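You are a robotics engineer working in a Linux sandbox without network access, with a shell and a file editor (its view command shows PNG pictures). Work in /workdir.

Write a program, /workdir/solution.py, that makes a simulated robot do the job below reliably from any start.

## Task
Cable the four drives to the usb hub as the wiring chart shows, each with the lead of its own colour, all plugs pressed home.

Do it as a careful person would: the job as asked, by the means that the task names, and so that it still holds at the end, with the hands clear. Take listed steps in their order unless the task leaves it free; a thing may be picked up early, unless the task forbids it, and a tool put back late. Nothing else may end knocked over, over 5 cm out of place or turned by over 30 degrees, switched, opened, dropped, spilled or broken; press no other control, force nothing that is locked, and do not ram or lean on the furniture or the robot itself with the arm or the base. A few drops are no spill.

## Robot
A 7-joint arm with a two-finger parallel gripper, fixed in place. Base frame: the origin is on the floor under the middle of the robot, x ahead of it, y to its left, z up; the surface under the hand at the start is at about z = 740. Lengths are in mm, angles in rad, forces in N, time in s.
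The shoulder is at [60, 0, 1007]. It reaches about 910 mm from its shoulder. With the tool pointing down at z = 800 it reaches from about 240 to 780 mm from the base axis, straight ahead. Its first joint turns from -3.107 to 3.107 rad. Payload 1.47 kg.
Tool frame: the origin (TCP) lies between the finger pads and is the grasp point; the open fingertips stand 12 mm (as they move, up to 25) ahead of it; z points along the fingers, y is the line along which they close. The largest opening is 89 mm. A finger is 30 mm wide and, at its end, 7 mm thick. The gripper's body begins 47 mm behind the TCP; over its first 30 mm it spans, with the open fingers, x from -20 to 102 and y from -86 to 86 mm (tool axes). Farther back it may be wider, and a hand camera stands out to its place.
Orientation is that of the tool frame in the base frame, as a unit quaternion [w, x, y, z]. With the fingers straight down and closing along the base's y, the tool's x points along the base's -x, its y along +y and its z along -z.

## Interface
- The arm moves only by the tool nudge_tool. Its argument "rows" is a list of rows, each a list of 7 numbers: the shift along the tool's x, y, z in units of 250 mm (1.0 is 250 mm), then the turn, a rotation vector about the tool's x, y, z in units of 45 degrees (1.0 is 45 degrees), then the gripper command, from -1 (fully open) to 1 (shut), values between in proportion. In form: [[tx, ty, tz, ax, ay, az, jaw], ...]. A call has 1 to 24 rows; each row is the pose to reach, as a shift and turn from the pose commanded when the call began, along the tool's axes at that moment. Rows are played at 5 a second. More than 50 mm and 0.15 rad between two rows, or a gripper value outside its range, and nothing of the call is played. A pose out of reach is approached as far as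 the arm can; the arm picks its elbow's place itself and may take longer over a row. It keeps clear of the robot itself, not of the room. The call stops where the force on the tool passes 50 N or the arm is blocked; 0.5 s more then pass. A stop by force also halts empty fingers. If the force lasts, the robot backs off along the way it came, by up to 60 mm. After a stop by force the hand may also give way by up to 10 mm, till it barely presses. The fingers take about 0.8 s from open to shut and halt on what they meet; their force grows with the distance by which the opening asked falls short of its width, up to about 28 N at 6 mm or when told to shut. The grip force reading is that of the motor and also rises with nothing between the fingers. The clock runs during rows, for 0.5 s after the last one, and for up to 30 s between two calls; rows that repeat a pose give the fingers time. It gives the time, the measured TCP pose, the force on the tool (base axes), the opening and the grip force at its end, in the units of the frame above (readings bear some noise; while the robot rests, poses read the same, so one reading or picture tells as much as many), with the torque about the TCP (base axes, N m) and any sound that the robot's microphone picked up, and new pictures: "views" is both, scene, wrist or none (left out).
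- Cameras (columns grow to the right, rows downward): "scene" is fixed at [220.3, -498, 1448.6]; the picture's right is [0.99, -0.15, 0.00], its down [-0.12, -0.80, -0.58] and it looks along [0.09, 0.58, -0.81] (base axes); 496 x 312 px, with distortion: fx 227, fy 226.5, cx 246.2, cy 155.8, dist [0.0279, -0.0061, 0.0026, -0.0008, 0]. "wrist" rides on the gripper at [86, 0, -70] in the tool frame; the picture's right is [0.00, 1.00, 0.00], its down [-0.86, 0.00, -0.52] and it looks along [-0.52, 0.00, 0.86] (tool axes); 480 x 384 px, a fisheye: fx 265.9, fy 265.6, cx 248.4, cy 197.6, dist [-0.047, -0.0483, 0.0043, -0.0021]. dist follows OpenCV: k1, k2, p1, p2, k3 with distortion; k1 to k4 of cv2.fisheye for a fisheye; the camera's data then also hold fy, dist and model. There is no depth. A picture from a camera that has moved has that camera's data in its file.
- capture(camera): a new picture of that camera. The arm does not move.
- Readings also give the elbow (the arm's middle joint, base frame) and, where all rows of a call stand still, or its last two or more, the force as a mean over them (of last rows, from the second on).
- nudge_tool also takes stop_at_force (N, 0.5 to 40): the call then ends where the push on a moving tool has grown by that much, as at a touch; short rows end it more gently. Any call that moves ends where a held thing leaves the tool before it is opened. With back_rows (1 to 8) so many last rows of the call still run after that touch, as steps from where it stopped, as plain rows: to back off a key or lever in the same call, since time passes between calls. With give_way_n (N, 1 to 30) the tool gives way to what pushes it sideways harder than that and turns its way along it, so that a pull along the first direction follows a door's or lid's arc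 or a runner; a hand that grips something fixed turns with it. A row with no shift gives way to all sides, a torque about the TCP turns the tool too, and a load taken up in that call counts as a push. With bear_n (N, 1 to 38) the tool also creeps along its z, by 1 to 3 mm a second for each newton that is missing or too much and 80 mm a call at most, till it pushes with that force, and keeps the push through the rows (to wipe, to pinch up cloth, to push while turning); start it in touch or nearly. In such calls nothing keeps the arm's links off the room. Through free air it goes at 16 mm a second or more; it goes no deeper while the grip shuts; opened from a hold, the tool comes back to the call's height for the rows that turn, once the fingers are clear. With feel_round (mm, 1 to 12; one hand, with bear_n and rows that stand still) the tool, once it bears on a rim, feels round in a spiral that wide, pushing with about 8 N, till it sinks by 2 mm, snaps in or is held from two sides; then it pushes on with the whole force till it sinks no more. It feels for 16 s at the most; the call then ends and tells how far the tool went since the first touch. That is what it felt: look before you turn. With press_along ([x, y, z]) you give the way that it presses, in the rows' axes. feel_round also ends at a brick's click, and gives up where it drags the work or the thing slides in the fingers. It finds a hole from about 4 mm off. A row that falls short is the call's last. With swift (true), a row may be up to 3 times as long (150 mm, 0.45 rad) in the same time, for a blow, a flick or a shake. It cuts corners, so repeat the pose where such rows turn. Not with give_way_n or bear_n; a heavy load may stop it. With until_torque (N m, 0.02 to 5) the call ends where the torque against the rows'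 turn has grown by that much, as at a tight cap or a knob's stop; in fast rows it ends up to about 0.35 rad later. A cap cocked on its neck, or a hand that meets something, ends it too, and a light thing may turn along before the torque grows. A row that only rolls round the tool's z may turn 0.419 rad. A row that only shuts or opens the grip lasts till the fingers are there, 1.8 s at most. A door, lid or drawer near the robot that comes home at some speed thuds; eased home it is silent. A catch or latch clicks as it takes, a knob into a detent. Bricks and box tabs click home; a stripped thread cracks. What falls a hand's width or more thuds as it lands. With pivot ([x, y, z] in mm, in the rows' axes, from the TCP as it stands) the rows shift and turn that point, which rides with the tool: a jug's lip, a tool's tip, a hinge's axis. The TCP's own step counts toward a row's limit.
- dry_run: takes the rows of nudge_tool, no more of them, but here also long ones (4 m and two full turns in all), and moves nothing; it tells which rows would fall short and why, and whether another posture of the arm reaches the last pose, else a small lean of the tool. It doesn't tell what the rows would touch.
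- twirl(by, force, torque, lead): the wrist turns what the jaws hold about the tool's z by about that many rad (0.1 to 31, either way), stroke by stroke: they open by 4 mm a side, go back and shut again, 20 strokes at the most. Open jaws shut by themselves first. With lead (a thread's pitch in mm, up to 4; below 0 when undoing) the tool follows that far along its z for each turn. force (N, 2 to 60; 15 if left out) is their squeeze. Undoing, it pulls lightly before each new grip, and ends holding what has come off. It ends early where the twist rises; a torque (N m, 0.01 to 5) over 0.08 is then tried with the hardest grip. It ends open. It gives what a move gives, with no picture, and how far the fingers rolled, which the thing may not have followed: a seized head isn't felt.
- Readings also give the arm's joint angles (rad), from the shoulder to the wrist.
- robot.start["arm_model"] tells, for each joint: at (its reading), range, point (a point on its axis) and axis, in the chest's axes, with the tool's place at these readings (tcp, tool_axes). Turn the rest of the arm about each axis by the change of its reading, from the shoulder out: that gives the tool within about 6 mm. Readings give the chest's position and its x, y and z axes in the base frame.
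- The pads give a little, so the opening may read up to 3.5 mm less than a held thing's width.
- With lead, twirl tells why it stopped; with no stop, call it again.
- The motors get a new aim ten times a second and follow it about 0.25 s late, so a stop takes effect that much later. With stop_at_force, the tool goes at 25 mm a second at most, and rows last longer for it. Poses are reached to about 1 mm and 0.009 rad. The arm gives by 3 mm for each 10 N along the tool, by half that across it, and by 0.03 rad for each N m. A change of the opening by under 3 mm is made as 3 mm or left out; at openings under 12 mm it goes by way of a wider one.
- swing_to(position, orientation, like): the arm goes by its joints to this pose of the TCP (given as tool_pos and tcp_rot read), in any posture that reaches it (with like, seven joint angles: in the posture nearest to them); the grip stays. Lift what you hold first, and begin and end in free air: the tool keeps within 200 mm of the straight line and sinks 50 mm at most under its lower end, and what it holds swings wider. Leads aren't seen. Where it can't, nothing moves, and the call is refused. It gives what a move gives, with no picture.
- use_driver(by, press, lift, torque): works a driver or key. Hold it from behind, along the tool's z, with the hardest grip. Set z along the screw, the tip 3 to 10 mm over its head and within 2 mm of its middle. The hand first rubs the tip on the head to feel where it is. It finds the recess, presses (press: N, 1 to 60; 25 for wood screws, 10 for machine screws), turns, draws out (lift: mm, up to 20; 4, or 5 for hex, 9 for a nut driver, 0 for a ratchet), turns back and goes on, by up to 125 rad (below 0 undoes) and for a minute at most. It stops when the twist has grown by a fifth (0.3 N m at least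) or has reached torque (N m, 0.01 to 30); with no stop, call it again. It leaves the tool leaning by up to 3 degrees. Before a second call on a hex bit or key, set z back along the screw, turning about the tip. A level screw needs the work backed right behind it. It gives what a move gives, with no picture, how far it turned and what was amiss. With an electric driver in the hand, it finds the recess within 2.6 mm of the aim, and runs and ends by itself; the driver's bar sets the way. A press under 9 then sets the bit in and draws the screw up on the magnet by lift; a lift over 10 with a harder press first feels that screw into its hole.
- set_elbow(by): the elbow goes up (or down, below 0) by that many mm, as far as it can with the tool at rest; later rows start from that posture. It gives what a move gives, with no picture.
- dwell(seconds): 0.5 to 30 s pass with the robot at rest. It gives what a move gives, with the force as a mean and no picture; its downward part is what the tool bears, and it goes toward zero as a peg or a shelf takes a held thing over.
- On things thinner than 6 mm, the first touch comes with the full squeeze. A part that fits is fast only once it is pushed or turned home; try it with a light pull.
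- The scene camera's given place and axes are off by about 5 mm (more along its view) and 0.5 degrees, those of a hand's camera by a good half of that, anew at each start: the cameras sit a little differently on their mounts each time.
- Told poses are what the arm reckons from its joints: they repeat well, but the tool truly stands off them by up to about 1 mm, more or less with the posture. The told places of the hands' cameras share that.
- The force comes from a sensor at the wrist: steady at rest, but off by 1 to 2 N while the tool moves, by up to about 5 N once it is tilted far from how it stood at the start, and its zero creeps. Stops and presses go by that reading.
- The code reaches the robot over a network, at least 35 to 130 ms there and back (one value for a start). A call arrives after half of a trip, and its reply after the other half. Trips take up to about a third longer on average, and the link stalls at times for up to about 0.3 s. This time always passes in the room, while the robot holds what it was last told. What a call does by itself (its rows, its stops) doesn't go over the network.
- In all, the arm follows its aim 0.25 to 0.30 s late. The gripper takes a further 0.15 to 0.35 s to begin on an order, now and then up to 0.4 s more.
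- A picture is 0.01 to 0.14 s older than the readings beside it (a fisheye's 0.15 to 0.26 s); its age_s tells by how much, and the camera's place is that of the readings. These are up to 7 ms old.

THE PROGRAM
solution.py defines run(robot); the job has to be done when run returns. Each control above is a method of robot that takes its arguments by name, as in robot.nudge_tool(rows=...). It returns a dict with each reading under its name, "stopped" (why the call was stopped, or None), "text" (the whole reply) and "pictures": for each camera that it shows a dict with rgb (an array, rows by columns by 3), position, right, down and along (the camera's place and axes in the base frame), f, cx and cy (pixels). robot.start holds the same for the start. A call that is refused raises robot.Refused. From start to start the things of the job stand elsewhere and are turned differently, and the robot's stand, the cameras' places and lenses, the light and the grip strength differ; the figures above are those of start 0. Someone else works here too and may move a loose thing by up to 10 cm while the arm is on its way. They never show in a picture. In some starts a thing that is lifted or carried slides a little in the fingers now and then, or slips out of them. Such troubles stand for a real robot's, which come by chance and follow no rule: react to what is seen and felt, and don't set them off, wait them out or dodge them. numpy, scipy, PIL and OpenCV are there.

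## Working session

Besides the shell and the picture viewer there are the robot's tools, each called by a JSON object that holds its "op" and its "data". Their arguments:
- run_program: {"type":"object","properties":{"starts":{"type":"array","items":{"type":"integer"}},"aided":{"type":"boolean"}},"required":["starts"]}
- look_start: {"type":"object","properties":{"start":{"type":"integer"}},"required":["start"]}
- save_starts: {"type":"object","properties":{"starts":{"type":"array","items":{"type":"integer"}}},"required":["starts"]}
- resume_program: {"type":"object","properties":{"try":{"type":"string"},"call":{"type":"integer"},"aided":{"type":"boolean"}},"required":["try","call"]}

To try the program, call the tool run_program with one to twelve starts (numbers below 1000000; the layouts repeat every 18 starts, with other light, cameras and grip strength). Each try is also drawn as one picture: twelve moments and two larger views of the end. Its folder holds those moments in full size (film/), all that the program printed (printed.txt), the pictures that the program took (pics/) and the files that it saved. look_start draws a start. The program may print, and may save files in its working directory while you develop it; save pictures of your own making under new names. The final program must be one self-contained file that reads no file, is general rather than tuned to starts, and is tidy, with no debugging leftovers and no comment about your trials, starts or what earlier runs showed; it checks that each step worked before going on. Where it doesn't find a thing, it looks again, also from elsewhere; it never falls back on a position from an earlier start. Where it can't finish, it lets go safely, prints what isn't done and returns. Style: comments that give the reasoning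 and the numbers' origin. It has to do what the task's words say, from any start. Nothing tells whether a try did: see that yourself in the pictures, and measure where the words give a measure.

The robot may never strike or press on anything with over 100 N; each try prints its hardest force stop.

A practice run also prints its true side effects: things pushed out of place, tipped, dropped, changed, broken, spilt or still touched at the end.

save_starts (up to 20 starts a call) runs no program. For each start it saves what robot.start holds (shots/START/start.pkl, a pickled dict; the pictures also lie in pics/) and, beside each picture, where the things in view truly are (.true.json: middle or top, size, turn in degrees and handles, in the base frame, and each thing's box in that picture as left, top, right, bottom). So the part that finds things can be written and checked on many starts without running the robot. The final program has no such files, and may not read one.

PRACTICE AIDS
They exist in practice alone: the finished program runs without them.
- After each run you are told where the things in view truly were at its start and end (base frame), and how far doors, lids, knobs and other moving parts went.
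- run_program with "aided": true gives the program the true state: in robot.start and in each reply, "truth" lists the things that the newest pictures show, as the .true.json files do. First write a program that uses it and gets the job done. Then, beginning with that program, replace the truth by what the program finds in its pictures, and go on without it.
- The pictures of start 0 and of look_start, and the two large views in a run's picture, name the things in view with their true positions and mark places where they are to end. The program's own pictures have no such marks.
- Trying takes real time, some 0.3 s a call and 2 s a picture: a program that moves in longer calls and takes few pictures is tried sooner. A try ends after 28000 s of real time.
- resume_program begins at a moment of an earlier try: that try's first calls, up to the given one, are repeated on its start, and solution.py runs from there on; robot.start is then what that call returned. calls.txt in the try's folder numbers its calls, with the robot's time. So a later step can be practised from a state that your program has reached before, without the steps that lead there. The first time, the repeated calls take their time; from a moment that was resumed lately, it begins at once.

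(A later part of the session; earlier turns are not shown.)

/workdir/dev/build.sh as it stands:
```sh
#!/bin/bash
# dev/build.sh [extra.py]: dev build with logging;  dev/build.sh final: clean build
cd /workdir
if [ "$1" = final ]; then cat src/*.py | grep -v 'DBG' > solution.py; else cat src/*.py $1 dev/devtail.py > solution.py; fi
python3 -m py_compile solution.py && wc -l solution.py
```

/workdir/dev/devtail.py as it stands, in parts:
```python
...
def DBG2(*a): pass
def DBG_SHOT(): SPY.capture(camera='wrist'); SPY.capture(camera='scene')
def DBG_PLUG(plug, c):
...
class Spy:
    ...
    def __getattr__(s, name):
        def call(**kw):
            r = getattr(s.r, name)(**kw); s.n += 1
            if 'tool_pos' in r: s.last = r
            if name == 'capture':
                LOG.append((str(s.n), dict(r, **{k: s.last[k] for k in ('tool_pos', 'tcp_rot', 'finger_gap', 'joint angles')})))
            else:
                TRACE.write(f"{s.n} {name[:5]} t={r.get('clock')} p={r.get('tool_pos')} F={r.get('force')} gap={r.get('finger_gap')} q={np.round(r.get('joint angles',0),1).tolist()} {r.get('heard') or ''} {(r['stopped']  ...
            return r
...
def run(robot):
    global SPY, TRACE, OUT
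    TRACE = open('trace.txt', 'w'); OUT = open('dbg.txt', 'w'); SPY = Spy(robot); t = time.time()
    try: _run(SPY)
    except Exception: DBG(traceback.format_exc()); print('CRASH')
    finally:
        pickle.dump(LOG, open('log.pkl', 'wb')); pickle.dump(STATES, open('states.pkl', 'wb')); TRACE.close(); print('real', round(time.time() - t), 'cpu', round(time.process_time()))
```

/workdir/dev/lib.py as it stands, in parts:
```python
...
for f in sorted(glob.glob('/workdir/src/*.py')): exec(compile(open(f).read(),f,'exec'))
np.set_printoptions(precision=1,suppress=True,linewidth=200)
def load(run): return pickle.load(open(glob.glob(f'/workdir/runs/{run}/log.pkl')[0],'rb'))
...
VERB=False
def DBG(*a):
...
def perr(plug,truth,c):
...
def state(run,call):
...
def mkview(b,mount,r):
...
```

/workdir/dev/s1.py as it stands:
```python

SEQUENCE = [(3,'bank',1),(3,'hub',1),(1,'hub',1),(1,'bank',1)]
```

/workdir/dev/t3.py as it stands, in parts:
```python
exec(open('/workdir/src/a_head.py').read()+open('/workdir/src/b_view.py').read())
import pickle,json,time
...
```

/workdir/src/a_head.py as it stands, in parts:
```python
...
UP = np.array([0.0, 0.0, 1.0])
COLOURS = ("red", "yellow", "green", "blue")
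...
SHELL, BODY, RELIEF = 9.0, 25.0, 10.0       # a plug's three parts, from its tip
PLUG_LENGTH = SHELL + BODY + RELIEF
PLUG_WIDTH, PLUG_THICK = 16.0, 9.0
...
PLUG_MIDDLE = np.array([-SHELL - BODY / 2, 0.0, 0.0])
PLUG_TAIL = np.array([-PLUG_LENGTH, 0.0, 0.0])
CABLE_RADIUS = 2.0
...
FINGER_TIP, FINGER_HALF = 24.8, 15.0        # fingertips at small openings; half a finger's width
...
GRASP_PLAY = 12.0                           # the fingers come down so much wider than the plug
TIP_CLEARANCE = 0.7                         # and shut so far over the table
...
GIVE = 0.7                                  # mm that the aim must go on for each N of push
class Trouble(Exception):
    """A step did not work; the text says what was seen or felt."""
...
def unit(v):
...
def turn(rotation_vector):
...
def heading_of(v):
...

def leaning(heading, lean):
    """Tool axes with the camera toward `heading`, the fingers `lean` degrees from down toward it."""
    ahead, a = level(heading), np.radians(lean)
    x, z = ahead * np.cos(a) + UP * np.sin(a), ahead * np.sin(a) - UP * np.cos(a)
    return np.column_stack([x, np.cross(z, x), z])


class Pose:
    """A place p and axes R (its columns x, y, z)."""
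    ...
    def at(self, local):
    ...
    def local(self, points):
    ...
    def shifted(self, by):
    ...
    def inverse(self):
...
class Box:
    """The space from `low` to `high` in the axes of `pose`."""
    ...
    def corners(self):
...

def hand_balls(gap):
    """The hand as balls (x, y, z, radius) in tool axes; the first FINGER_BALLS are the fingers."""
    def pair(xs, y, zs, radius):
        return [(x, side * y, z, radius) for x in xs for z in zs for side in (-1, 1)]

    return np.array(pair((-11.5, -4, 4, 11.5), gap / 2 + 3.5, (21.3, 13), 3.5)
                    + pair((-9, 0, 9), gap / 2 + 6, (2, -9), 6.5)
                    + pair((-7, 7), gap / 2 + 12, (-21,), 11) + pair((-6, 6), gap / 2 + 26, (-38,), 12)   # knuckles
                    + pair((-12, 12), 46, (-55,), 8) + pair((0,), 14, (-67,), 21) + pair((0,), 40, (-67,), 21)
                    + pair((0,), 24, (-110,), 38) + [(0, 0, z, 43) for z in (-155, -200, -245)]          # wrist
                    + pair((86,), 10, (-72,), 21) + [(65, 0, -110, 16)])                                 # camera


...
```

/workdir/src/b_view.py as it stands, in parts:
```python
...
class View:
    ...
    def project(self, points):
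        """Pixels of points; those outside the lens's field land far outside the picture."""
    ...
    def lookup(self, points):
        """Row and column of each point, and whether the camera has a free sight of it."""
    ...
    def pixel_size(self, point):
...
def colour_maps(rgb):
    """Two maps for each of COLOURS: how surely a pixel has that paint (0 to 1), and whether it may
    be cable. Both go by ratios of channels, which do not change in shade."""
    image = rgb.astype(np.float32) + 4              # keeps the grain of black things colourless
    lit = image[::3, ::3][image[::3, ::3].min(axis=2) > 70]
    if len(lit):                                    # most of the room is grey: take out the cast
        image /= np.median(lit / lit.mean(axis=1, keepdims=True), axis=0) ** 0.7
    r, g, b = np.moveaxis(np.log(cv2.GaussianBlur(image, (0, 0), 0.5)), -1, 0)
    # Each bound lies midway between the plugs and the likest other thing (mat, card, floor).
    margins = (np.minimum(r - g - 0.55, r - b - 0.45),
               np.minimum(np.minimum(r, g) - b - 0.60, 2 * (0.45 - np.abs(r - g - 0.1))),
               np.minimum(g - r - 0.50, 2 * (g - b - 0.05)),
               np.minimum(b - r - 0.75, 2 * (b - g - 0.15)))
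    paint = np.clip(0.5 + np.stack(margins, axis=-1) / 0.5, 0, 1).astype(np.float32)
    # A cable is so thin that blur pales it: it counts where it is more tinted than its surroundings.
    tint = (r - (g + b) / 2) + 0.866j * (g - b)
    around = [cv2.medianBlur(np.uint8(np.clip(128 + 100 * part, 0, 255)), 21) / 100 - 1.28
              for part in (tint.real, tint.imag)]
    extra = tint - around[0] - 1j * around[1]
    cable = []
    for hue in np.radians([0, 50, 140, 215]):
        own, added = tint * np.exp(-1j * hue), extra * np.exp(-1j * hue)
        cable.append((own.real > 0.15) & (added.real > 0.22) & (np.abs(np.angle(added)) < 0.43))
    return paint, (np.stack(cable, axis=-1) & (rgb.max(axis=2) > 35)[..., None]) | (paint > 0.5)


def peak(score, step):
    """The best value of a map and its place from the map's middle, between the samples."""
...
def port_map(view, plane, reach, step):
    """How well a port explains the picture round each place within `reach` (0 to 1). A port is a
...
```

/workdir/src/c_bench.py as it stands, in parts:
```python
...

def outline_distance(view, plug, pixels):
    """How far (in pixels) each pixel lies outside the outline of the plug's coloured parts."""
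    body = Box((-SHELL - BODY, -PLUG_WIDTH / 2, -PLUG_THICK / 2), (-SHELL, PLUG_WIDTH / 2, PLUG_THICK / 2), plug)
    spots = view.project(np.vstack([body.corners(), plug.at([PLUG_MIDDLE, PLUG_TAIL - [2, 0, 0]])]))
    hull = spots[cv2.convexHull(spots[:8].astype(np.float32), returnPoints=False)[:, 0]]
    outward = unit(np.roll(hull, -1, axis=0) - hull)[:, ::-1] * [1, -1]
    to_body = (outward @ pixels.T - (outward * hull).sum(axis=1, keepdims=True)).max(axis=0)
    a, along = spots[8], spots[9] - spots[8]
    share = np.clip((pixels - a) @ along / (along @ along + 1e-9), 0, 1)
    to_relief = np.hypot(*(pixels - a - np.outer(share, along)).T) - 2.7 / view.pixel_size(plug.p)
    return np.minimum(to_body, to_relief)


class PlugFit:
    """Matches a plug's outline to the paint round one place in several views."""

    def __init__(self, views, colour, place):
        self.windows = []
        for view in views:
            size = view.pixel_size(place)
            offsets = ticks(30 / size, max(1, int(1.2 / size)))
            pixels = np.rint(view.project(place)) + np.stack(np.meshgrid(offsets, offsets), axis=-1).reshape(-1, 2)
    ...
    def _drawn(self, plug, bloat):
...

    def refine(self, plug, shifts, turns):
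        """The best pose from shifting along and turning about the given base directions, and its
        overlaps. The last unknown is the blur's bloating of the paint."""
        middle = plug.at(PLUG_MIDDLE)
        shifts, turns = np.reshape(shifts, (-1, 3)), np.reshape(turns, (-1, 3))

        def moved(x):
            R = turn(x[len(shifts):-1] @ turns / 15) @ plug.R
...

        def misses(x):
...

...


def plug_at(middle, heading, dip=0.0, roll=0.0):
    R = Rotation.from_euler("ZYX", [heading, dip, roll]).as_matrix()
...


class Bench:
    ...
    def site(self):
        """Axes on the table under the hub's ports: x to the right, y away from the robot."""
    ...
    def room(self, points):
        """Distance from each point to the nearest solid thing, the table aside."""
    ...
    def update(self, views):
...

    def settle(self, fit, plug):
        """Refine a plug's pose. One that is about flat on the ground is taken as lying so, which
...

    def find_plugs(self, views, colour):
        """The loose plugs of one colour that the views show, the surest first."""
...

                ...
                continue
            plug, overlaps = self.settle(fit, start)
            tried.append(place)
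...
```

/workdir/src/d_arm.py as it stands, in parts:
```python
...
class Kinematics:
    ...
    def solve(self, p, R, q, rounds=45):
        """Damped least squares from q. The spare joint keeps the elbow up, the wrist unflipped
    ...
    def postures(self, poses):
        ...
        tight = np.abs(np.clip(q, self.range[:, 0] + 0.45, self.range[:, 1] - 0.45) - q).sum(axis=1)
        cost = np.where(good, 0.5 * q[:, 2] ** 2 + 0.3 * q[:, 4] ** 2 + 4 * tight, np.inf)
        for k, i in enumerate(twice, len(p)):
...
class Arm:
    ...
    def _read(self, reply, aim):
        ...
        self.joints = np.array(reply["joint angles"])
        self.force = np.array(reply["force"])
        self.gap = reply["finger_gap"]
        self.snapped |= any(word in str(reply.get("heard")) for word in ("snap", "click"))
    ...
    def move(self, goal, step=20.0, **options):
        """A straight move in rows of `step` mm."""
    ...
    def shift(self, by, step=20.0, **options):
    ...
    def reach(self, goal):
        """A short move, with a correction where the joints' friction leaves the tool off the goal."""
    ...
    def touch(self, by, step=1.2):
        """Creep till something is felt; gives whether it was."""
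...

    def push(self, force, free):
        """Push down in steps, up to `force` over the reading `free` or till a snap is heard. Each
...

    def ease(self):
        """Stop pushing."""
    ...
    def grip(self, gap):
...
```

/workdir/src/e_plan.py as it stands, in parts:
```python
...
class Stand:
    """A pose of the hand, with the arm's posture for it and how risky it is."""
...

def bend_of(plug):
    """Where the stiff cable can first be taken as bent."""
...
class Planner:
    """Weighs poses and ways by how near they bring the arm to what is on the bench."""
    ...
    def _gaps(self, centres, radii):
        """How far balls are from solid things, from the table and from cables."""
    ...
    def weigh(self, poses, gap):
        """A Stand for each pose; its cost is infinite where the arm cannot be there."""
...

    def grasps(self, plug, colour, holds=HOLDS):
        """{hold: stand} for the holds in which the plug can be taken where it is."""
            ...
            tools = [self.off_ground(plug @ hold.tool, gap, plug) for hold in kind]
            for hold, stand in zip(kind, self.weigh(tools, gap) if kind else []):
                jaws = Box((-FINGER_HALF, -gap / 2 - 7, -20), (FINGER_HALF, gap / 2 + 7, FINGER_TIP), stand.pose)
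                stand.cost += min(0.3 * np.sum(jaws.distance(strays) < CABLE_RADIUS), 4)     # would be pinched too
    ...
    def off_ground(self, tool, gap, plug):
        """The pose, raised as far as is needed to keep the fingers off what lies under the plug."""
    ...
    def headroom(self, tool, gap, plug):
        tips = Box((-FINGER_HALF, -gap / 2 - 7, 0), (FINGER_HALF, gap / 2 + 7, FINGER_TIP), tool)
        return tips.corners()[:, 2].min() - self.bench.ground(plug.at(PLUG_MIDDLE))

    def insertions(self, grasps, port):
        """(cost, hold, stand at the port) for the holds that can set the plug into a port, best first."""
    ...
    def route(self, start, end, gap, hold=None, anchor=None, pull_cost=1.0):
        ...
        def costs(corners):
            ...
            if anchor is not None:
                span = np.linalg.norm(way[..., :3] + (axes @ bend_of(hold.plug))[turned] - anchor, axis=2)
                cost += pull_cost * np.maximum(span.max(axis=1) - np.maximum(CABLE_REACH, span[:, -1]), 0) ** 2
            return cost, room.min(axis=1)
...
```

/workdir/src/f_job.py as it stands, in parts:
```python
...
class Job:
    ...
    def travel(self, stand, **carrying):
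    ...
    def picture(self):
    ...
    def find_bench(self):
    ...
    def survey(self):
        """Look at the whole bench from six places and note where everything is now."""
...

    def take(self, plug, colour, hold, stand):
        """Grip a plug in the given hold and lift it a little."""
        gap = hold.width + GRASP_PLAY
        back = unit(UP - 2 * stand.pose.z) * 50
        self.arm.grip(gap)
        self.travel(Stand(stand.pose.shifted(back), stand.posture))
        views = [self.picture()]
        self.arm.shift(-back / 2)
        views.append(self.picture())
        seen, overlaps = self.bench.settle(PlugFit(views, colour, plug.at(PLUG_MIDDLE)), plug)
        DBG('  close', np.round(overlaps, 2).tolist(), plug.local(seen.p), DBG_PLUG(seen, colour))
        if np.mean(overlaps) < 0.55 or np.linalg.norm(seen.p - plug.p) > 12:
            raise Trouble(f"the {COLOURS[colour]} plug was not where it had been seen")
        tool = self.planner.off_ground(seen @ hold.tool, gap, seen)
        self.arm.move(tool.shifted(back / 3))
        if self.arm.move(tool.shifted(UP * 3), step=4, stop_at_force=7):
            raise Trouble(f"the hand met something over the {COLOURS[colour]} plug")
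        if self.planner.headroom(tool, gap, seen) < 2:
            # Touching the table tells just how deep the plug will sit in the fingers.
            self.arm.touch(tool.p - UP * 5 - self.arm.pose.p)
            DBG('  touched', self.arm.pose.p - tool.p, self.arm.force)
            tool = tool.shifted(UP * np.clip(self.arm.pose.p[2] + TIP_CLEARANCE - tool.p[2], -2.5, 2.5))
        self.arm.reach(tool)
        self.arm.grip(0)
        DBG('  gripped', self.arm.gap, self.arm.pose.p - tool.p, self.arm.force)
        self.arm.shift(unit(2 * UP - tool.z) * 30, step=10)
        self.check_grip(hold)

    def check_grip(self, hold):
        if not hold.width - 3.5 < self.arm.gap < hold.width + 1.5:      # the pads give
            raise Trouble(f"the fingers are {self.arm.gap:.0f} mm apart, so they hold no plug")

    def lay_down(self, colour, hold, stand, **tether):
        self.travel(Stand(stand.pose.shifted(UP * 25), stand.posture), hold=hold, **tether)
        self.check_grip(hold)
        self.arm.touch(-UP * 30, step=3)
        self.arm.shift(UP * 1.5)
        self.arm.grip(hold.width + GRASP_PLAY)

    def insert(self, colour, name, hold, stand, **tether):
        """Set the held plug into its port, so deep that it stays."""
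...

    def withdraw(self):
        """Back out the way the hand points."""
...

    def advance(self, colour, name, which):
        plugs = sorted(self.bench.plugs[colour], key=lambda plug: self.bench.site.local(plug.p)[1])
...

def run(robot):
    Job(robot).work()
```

```bash
cd /workdir && python3 - <<'EOF'
def sub(f,*pairs):
    s=open(f).read()
    for a,b in zip(pairs[::2],pairs[1::2]):
        assert a in s,(f,a); s=s.replace(a,b)
    open(f,'w').write(s)
def between(f,a,b,new):
    s=open(f).read(); i=s.index(a); j=s.index(b,i) if b else len(s); open(f,'w').write(s[:i]+new+s[j:])
open('/workdir/dev/ed.py','w').write('''def sub(f,*pairs):
    f='/workdir/src/'+f; s=open(f).read()
    for a,b in zip(pairs[::2],pairs[1::2]):
        assert a in s,(f,a); s=s.replace(a,b)
    open(f,'w').write(s)
def between(f,a,b,new):
    f='/workdir/src/'+f; s=open(f).read(); i=s.index(a); j=s.index(b,i) if b else len(s); open(f,'w').write(s[:i]+new+s[j:])
''')
exec(open('/workdir/dev/ed.py').read())
sub('b_view.py','''    r, g, b = np.moveaxis(np.log(cv2.GaussianBlur(image, (0, 0), 0.5)), -1, 0)
''','''    image = cv2.GaussianBlur(image, (0, 0), 0.5)
    glare = np.clip(image.max(axis=2) - 135, 0, 0.6 * image.min(axis=2))       # white light off a glossy face
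    r, g, b = np.moveaxis(np.log(image - glare[..., None]), -1, 0)
''')
sub('d_arm.py',"0.3 * q[:, 4] ** 2 + 4 * tight, np.inf)","0.3 * q[:, 4] ** 2 + 4 * tight + 3 * np.maximum(1.2 - q[:, 3], 0), np.inf)",
 "        self.force = np.array(reply[\"force\"])\n","        self.force, self.torque = np.array(reply[\"force\"]), 1000 * np.array(reply[\"ft_torque\"])\n")
between('d_arm.py','    def push(','    def ease','''    def push(self, force, free, line):
        """Push down in steps, up to `force` over the reading `free` or till a snap is heard. The
        arm gives sideways too, so each step steers the tool back under the point `line`."""
        for _ in range(14):
            missing = force - (self.force - free)[2]
            if self.snapped or missing < 1.5:
                break
            if self.shift([*np.clip(0.6 * (line - self.pose.p)[:2], -1, 1), -min(4.5, GIVE * missing)], step=1.5):
                break

''')
between('c_bench.py','def outline_distance','class PlugFit','''def outline_distance(view, plug, pixels):
    """How far (in pixels) each pixel lies outside the outline of the plug's coloured parts: its
    body, and its strain relief, which tapers into the first, still straight piece of cable."""
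    spots = view.project(plug.at(np.vstack([PLUG_BODY.corners(), PLUG_TAIL + [RELIEF, 0, 0], PLUG_TAIL - [RELIEF, 0, 0]])))
    hull = spots[cv2.convexHull(spots[:8].astype(np.float32), returnPoints=False)[:, 0]]
    outward = unit(np.roll(hull, -1, axis=0) - hull)[:, ::-1] * [1, -1]
    to_body = (outward @ pixels.T - (outward * hull).sum(axis=1, keepdims=True)).max(axis=0)
    a, along = spots[8], spots[9] - spots[8]
    share = np.clip((pixels - a) @ along / (along @ along + 1e-9), 0, 1)
    radius = np.interp(share, [0, 0.6], [3.2, CABLE_RADIUS]) / view.pixel_size(plug.at(PLUG_TAIL))
    return np.minimum(to_body, np.hypot(*(pixels - a - np.outer(share, along)).T) - radius)


''')
sub('a_head.py','''def hand_balls''','''PLUG_BODY = Box((-SHELL - BODY, -PLUG_WIDTH / 2, -PLUG_THICK / 2), (-SHELL, PLUG_WIDTH / 2, PLUG_THICK / 2))
PLUG_CORNERS = np.vstack([PLUG_BODY.corners(), Box((-SHELL, -6, -2.25), (0, 6, 2.25)).corners()])


def hand_balls''')
between('c_bench.py','    def refine(','def plug_at','''    def refine(self, plug, shifts, turns, ground=None):
        """The best pose from shifting along and turning about the given base directions, with the
        plug resting on the height `ground` if that is given, and its overlaps. The last unknown
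        is the blur's bloating of the paint."""
        middle = plug.at(PLUG_MIDDLE)
        shifts, turns = np.reshape(shifts, (-1, 3)), np.reshape(turns, (-1, 3))

        def moved(x):
            R = turn(x[len(shifts):-1] @ turns / 15) @ plug.R
            return Pose(middle + x[:len(shifts)] @ shifts - R @ PLUG_MIDDLE, R)

        def misses(x):
            gaps = [drawn - paint for drawn, (_, _, paint) in zip(self._drawn(moved(x), x[-1]), self.windows)]
            floating = 0 if ground is None else lowest(moved(x)) - ground
            return np.concatenate([*gaps, 0.1 * x[:-1], [1.5 * x[-1], 6 * floating]])

        x = least_squares(misses, np.zeros(len(shifts) + len(turns) + 1), max_nfev=15, ftol=2e-3, x_scale=3.0).x
        return moved(x), self.overlaps(moved(x), np.clip(x[-1], -1.5, 1.5))


def lowest(plug):
    return plug.at(PLUG_CORNERS)[:, 2].min()


''')
between('c_bench.py','    def settle(','    def find_plugs','''    def resting(self, plug):
        return lowest(plug) < self.ground(plug.p) + 3

    def settle(self, fit, plug):
        """Refine a plug's pose. One that is about on the ground is taken as resting on it, which
        is surer than the pictures' depth; one that is about flat too, as lying flat."""
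        if not self.resting(plug):
            return fit.refine(plug, np.eye(3), np.eye(3))
        ground = self.ground(plug.p)
        plug, overlaps = fit.refine(plug, np.eye(3), np.eye(3), ground)
        if abs(plug.x[2]) < 0.1 and abs(plug.y[2]) < 0.3:
            flat = plug_at([*plug.at(PLUG_MIDDLE)[:2], ground + PLUG_THICK / 2], heading_of(plug.x))
            return fit.refine(flat, np.eye(3)[:2], UP)
        return plug, overlaps

''')
sub('c_bench.py',"self.settle(fit, start)","self.settle(fit, fit.refine(start, np.eye(3), np.eye(3))[0])")

sub('e_plan.py','''            for hold, stand in zip(kind, self.weigh(tools, gap) if kind else []):
''','''            stands = self.weigh(tools + [stand_off(tool) for tool in tools], gap) if kind else []
            for hold, stand, before in zip(kind, stands, stands[len(kind):]):
                stand.cost = max(stand.cost, before.cost)
''','''def bend_of''','''def stand_off(tool, distance=55):
    """Where the hand comes from to take a plug."""
    return tool.shifted(unit(UP - 2 * tool.z) * distance)


def bend_of''','self.bench.ground(plug.at(PLUG_MIDDLE))','self.bench.ground(plug.p)',
'''                span = np.linalg.norm(way[..., :3] + (axes @ bend_of(hold.plug))[turned] - anchor, axis=2)
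''','''                lead = way[..., :3] + (axes @ bend_of(hold.plug))[turned] - anchor
                swept = self._gaps(anchor + lead[:, :, None] * np.array([0.3, 0.5, 0.7, 0.9])[:, None], 0)[2]
                cost += (0.03 * np.maximum(22 - swept, 0).sum(axis=2) * strides).sum(axis=1)
                span = np.linalg.norm(lead, axis=2)
''')

between('f_job.py','    def take(','    def check_grip','''    def take(self, plug, colour, hold, stand):
        """Grip a plug about in the given hold and lift it a little. Gives its pose in the hand."""
        gap = hold.width + GRASP_PLAY
        self.arm.grip(gap)
        self.travel(self.planner.beside(stand, stand_off(stand.pose)))
        views = []
        for distance in (30, 12, 0):                # nearer pictures tell more, and the hand may push the cable
            views.append(self.picture())
            plug = self.sight_plug(views[-2:], plug, colour)
            tool = self.planner.off_ground(plug @ hold.tool, gap, plug)
            if distance:
                self.arm.move(stand_off(tool, distance), step=10)
        if self.arm.move(tool.shifted(UP * 1.5), step=4, stop_at_force=6):
            DBG('  met', self.arm.pose.p - tool.p)
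            if np.linalg.norm(self.arm.pose.p - tool.p) > 3.5:
                raise Trouble(f"the hand met something over the {COLOURS[colour]} plug")
            tool = self.arm.pose.shifted(UP * TIP_CLEARANCE)
        elif self.planner.headroom(tool, gap, plug) < 2:
            # Touching the table tells just how deep the plug will sit in the fingers.
            self.arm.touch(tool.p - UP * 6 - self.arm.aim.p)
            DBG('  touched', self.arm.pose.p - tool.p, self.arm.force)
            rise = UP * np.clip(self.planner.headroom(self.arm.pose, gap, plug), -2, 2)
            tool, plug = tool.shifted(rise), plug.shifted(rise)
        self.arm.reach(tool)
        DBG_SHOT()
        self.arm.grip(0)
        held = self.arm.pose.inverse() @ plug
        pitch = np.arcsin(np.cross(hold.plug.x, held.x)[1])
        held = Pose(held.p * [1, 0, 1], turn([0, pitch, 0]) @ hold.plug.R)      # the pads centre and square it
        DBG('  gripped', self.arm.gap, self.arm.pose.p - tool.p, self.arm.force, held.p - hold.plug.p)
        self.bench.cables[colour] = np.zeros((0, 3))
        self.arm.shift(unit(2 * UP - tool.z) * 30, step=10)
        self.check_grip(hold)
        DBG_SHOT()
        return held

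    def sight_plug(self, views, plug, colour):
        seen, overlaps = self.bench.settle(PlugFit(views, colour, plug.at(PLUG_MIDDLE)), plug)
        DBG('  close', np.round(overlaps, 2).tolist(), plug.local(seen.p), DBG_PLUG(seen, colour))
        if np.mean(overlaps) < 0.55 or np.linalg.norm(seen.p - plug.p) > 12:
            raise Trouble(f"the {COLOURS[colour]} plug was not where it had been seen")
        return seen if seen.z @ plug.z > 0 else Pose(seen.p, seen.R * [1, -1, -1])

''')
between('f_job.py','    def insert(','    def withdraw','''    def insert(self, colour, name, hold, held, stand, **tether):
        """Set the held plug into its port, so deep that it stays."""
        port = self.bench.port(colour, name)
        tool = stand.pose @ hold.plug @ held.inverse()
        self.travel(self.planner.beside(stand, tool.shifted(UP * 35)), hold=hold, **tether)
        self.check_grip(hold)
        view = self.picture()
        score, place = peak(port_map(view, port, 4, 0.25), 0.25)
        DBG('  port seen', round(score, 2), place, 'held', DBG_PLUG(self.arm.pose @ held, colour))
        self.arm.snapped = False
        for offset in ((0, 0), (2.5, 0), (-2.5, 0), (0, 2.5), (0, -2.5), (5, 0), (-5, 0)):
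            aim = tool.shifted(port.R @ [*offset, 0])
            if self.arm.move(aim.shifted(UP * 7), step=5, stop_at_force=10):
                raise Trouble("the hand met something over the port")
            self.arm.reach(aim.shifted(UP * 3.5))
            self.check_grip(hold)
            free, free_torque = self.arm.force, self.arm.torque
            self.arm.touch(-UP * 12)
            touched = self.arm.pose.p
            self.arm.push(12, free, touched)
            sink = touched[2] - self.arm.pose.p[2]
            DBG('  peck', offset, 'touch', (touched - aim.p) @ port.R, 'sink', round(sink, 1), (self.arm.force - free) @ port.R, self.arm.snapped, 'lever', round((np.cross(self.arm.pose.R @ held.p, self.arm.force - free) - self.arm.torque + free_torque) @ port.y / (self.arm.force - free)[2], 1))
            if self.arm.snapped or sink > 0.8:
                self.arm.push(22, free, touched)
                sink = touched[2] - self.arm.pose.p[2]
                DBG_SHOT()
                DBG('  pushed', round(sink, 1), (self.arm.force - free) @ port.R, self.arm.snapped, DBG_PLUG(self.arm.pose @ held, colour))
            self.arm.ease()
            if self.arm.snapped or sink > 2.2:
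                return
        raise Trouble(f"the {COLOURS[colour]} plug did not enter its port")

    def press(self, colour, name):
        """Let go of a plug that stands in its port and, unless it has snapped home, press on its
        shoulders with the fingers' lowest corner, as the grip alone would slip."""
        port = self.bench.port(colour, name)
        self.arm.grip(PLUG_WIDTH + 3)
        if not self.arm.snapped:
            R = self.arm.aim.R
            corner = R @ [-np.sign(R[2, 0]) * FINGER_HALF, 0, FINGER_TIP]
            above = Pose(port.p + UP * (SHELL + BODY) - corner, R)
            # First in, then up: so the plug stays between the fingers and cannot topple.
            self.arm.move(above.shifted(-UP * 20), step=6)
            self.arm.reach(above)
            self.arm.grip(8)
            DBG_SHOT()
            free = self.arm.force
            self.arm.touch(-UP * 13)
            touched = port.local(self.arm.pose.p + corner)
            if touched[2] > BODY - 1.5:
                self.arm.push(42, free, above.p)
            DBG('  pressed', touched, port.local(self.arm.pose.p + corner), (self.arm.force - free) @ port.R, self.arm.snapped)
            self.arm.move(self.arm.pose.shifted(UP * 3), step=8)
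            self.arm.grip(PLUG_WIDTH + 3)
        if not self.arm.snapped:
            raise Trouble(f"the {COLOURS[colour]} plug did not snap home")
        self.bench.seated.add((colour, name))

''')
between('f_job.py','    def advance(','def run(','''    def drawback(self, plug, colour, name):
        """What speaks against plugging this end into this row now."""
        bench = self.bench
        if any(c == colour for c, _ in bench.seated):
            return -5                               # finish a lead before the next one lands on it
        others = [other for other in bench.plugs[colour] if other is not plug]
        if not others:
            return 6
        port = bench.port(colour, name).p
        landing = np.array([*port[:2], bench.table]) + unit((others[0].at(PLUG_MIDDLE) - port) * [1, 1, 0]) * 205
        cost = 0.06 * max(0, 55 - bench.room(landing + UP * 30)) + 0.05 * max(0, -70 - bench.site.local(landing)[1])
        cost += 0.01 * np.linalg.norm(landing - others[0].at(PLUG_MIDDLE))
        for c in range(4):
            if (c, "hub") in bench.seated and crossing(port, landing, bench.port(c, "hub").p, bench.port(c, "bank").p):
                cost += 4
        return cost + ORDER[colour]

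    def advance(self):
        choices = []
        for colour, plugs in enumerate(self.bench.plugs):
            for plug in plugs[:2]:
                grasps = self.planner.grasps(plug, colour)
                for name in self.bench.rows:
                    if grasps and (colour, name) not in self.bench.seated:
                        ways = self.planner.insertions(grasps, self.bench.port(colour, name))
                        indirect = min(stand.cost for stand in grasps.values()) + 3
                        way = ways[0] if ways and ways[0][0] < indirect + 3 else None
                        choices.append((self.drawback(plug, colour, name) + (way[0] if way else indirect), colour, name, plug, grasps, way))
        choices.sort(key=lambda choice: choice[0])
        DBG('choices', [(round(c[0], 1), COLOURS[c[1]][0] + c[2][0], round(self.bench.site.local(c[3].p)[1]), c[5] and c[5][1]) for c in choices[:5]])
        for _, colour, name, plug, grasps, way in choices:
            tether = self.tether(plug, colour)
            if way:
                _, hold, stand = way
                held = self.take(plug, colour, hold, grasps[hold])
                self.insert(colour, name, hold, held, stand, **tether)
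                self.press(colour, name)
                return
            staging = self.planner.staging(colour, grasps, [self.bench.port(colour, name)], tether["anchor"])
            if staging:
                cost, hold, stand = staging
                DBG('  staging', round(cost, 1), hold, self.bench.site.local((stand.pose @ hold.plug).p), (stand.pose @ hold.plug).x @ self.bench.site.R)
                self.take(plug, colour, hold, grasps[hold])
                self.lay_down(colour, hold, stand, **tether)
                return
        raise Trouble("no way")

    def work(self):
        self.find_bench()
        troubles = 0
        for _ in range(14):
            try:
                self.survey()
                if len(self.bench.seated) == 8 or troubles >= 2:
                    break
                self.advance()
            except (Trouble, self.robot.Refused) as trouble:
                DBG('TROUBLE', trouble)
                DBG_SHOT()
                troubles += 1
                self.arm.grip(28)
            self.withdraw()
        print('seated', len(self.bench.seated))


''')
sub('e_plan.py','''    def grasps(''','''    def beside(self, stand, pose):
        """The Stand for a pose near that of `stand`."""
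        postures, _ = self.kinematics.solve(pose.p[None], pose.R[None], stand.posture[None], rounds=12)
        return Stand(pose, postures[0])

    def grasps(''')
sub('a_head.py','''def leaning(''','''def crossing(a, b, c, d):
    """Whether the lines a-b and c-d cross, seen from above."""
    return bool(np.cross(b - a, c - a)[2] * np.cross(b - a, d - a)[2] < 0 > np.cross(d - c, a - c)[2] * np.cross(d - c, b - c)[2])


def leaning(''')
EOF
sed -i "s/def DBG_SHOT(): SPY.capture(camera='wrist'); SPY.capture(camera='scene')/def DBG_SHOT(): SPY.capture(camera='wrist')/; s/ F={r.get('force')} / F={r.get('force')} T={r.get('ft_torque')} /" dev/devtail.py
sed -i "s/    TRACE = open('trace.txt', 'w'); OUT/    pickle.dump(dict(robot.start), open('start.pkl', 'wb')); TRACE = open('trace.txt', 'w'); OUT/" dev/devtail.py
printf '\nORDER=[0,0,0,0]\n' > dev/s1.py; dev/build.sh dev/s1.py
cat > dev/fake.py <<'EOF'
# smoke test: replays a survey, then runs advance() against a kinematic dummy
exec(open('/workdir/dev/lib.py').read()); exec(open('/workdir/dev/s1.py').read())
run_,call=sys.argv[1],int(sys.argv[2]); L=load(run_); b,mount,k=state(run_,call); VERB=False
t=time.time(); b.update([mkview(b,mount,r) for n,r in L[k-6:k]]); print('update',time.time()-t); VERB=True
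st=pickle.load(open(f"shots/{int(run_.split('start')[1])%18}/start.pkl",'rb'))
class R: start=st
j=Job(R); j.bench=b; j.planner=Planner(j.kinematics,b)
for c in range(4): print(COLOURS[c],[(b.site.local(p.at(PLUG_MIDDLE)).round(),perr(p,[t for n,r in L[k-6:k] for t in r['truth']],c)) for p in b.plugs[c]])
def stop(*a,**k): print('take',a[1:3],time.time()-t); sys.exit()
j.take=stop; t=time.time(); j.advance()
EOF
python3 dev/fake.py 012_start17 50; python3 dev/fake.py 012_start4 370; cat runs/012_start4/dbg.txt | grep -c . 
```

```text
1376 solution.py
update 3.142590045928955
red [(array([120., -83.,   4.]), 'r d[-0.7  2.5  1.9] yaw0 dip-0/0 roll0'), (array([125., 227.,   4.]), 'r d[ 0.  -0.8  1.9] yaw-1 dip-0/0 roll0')]
yellow [(array([-197.,  -36.,    4.]), 'y d[0.4 2.8 1.9] yaw-1 dip-0/0 roll0'), (array([-171.,  272.,    4.]), 'y d[ 0.9 -0.2  1.9] yaw-2 dip-0/0 roll0')]
green [(array([-106.,  -84.,    4.]), 'g d[-0.3  3.7  1.9] yaw-2 dip-0/0 roll0'), (array([-131.,  222.,    8.]), 'g d[ 0.6 -1.9  5. ] yaw-1 dip-0/0 roll90')]
blue [(array([203., 236.,   4.]), 'b d[-0.  -1.1  1.9] yaw-3 dip-0/0 roll0'), (array([173., -69.,   4.]), 'b d[0.3 2.9 1.9] yaw0 dip-0/0 roll0')]
choices [(np.float64(1.5), 'yb', -57, H(30,ahead,0)), (np.float64(1.5), 'bb', -91, H(48,ahead,0)), (np.float64(2.1), 'yh', -57, H(30,ahead,0)), (np.float64(3.0), 'bh', 215, None), (np.float64(3.1), 'bb', 215, None)]
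take (1, H(30,ahead,0)) 0.4951200485229492
update 5.492162466049194
red [(array([124., 224.,   4.]), 'r d[-2.1 -0.7  0.6] yaw-1 dip-0/0 roll0'), (array([106., -85.,   4.]), 'r d[0.  1.2 0.6] yaw1 dip-0/0 roll0')]
yellow [(array([-166.,  201.,    9.]), 'y d[-1.3 -2.1  1.1] yaw-2 dip17/18 roll5')]
green [(array([-127.,  212.,    4.]), 'g d[-2.  -1.   0.6] yaw0 dip-0/0 roll0'), (array([-137.,  -96.,    4.]), 'g d[0.9 0.4 0.6] yaw-1 dip-0/0 roll0')]
blue [(array([-37.,  22.,  58.]), 'b d[1.6 0.2 1.6] yaw4 dip19/19 roll-12')]
choices [(np.float64(-4.4), 'yb', 208, H(40,ahead,0)), (np.float64(-3.0), 'bh', 4, H(48,ahead,0)), (np.float64(2.0), 'gb', -118, H(30,ahead,0)), (np.float64(5.6), 'rb', -106, H(15,behind,0)), (np.float64(7.1), 'rh', -106, H(15,behind,0))]
take (1, H(40,ahead,0)) 0.3516383171081543
122
```

```bash
cd /workdir && python3 - <<'EOF'
exec(open('/workdir/dev/ed.py').read())
sub('c_bench.py','''        if abs(plug.x[2]) < 0.1 and abs(plug.y[2]) < 0.3:
            flat = plug_at([*plug.at(PLUG_MIDDLE)[:2], ground + PLUG_THICK / 2], heading_of(plug.x))
            return fit.refine(flat, np.eye(3)[:2], UP)
''','''        if abs(plug.x[2]) < 0.1:
            flat = plug_at([*plug.at(PLUG_MIDDLE)[:2], ground + PLUG_THICK / 2], heading_of(plug.x))
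            flat, flat_overlaps = fit.refine(flat, np.eye(3)[:2], UP)
            if np.mean(flat_overlaps) > np.mean(overlaps) - 0.06:
                return flat, flat_overlaps
''',"self.settle(fit, fit.refine(start, np.eye(3), np.eye(3))[0])","self.settle(fit, tail_to_cable(views, colour, fit.refine(start, np.eye(3), np.eye(3))[0]))",
'''def lowest(plug):''','''def tail_to_cable(views, colour, plug):
    """The plug, turned round if the cable leaves at its other end."""
    def cable_behind(pose):
        points = pose.at([(-x, 0, 0) for x in np.arange(PLUG_LENGTH - 4, PLUG_LENGTH + 14, 2)])
        sights = [view.lookup(points) for view in views]
        return (sum((view.cable[row, column, colour] & seen).sum() for view, (row, column, seen) in zip(views, sights))
                / (1 + sum(seen.sum() for _, _, seen in sights)))

    return max(plug, Pose(plug.at(2 * PLUG_MIDDLE), plug.R * [-1, -1, 1]), key=cable_behind)


def lowest(plug):''')
EOF
sed -i "s/^np.set_printoptions(precision=1,suppress=True,linewidth=200)/np.set_printoptions(precision=1,suppress=True,linewidth=200,legacy='1.25')/" dev/lib.py; python3 dev/fake.py 012_start17 50;  dev/build.sh dev/s1.py
```

```text
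update 3.0509862899780273
red [(array([120., -83.,   4.]), 'r d[-0.7  2.5  1.9] yaw0 dip-0/0 roll0'), (array([125., 227.,   4.]), 'r d[ 0.  -0.8  1.9] yaw-1 dip-0/0 roll0')]
yellow [(array([-171.,  273.,    4.]), 'y d[1.  0.1 1.9] yaw0 dip-0/0 roll0'), (array([-197.,  -36.,    4.]), 'y d[0.4 2.8 1.9] yaw-1 dip-0/0 roll0')]
green [(array([-106.,  -84.,    4.]), 'g d[-0.3  3.7  1.9] yaw-2 dip-0/0 roll0'), (array([-131.,  223.,    4.]), 'g d[ 1.1 -0.7  1.9] yaw-1 dip-0/0 roll0')]
blue [(array([203., 237.,   4.]), 'b d[ 0.  -1.   1.9] yaw-1 dip-0/0 roll0'), (array([173., -69.,   4.]), 'b d[0.3 2.9 1.9] yaw0 dip-0/0 roll0')]
choices [(0.1, 'bh', 259, H(55,ahead,0)), (0.2, 'bb', 259, H(55,ahead,0)), (0.7, 'yb', 295, H(55,ahead,0)), (1.1, 'yh', 295, H(55,ahead,0)), (1.5, 'yb', -57, H(30,ahead,0))]
take (3, H(55,ahead,0)) 0.5216259956359863
1389 solution.py
```

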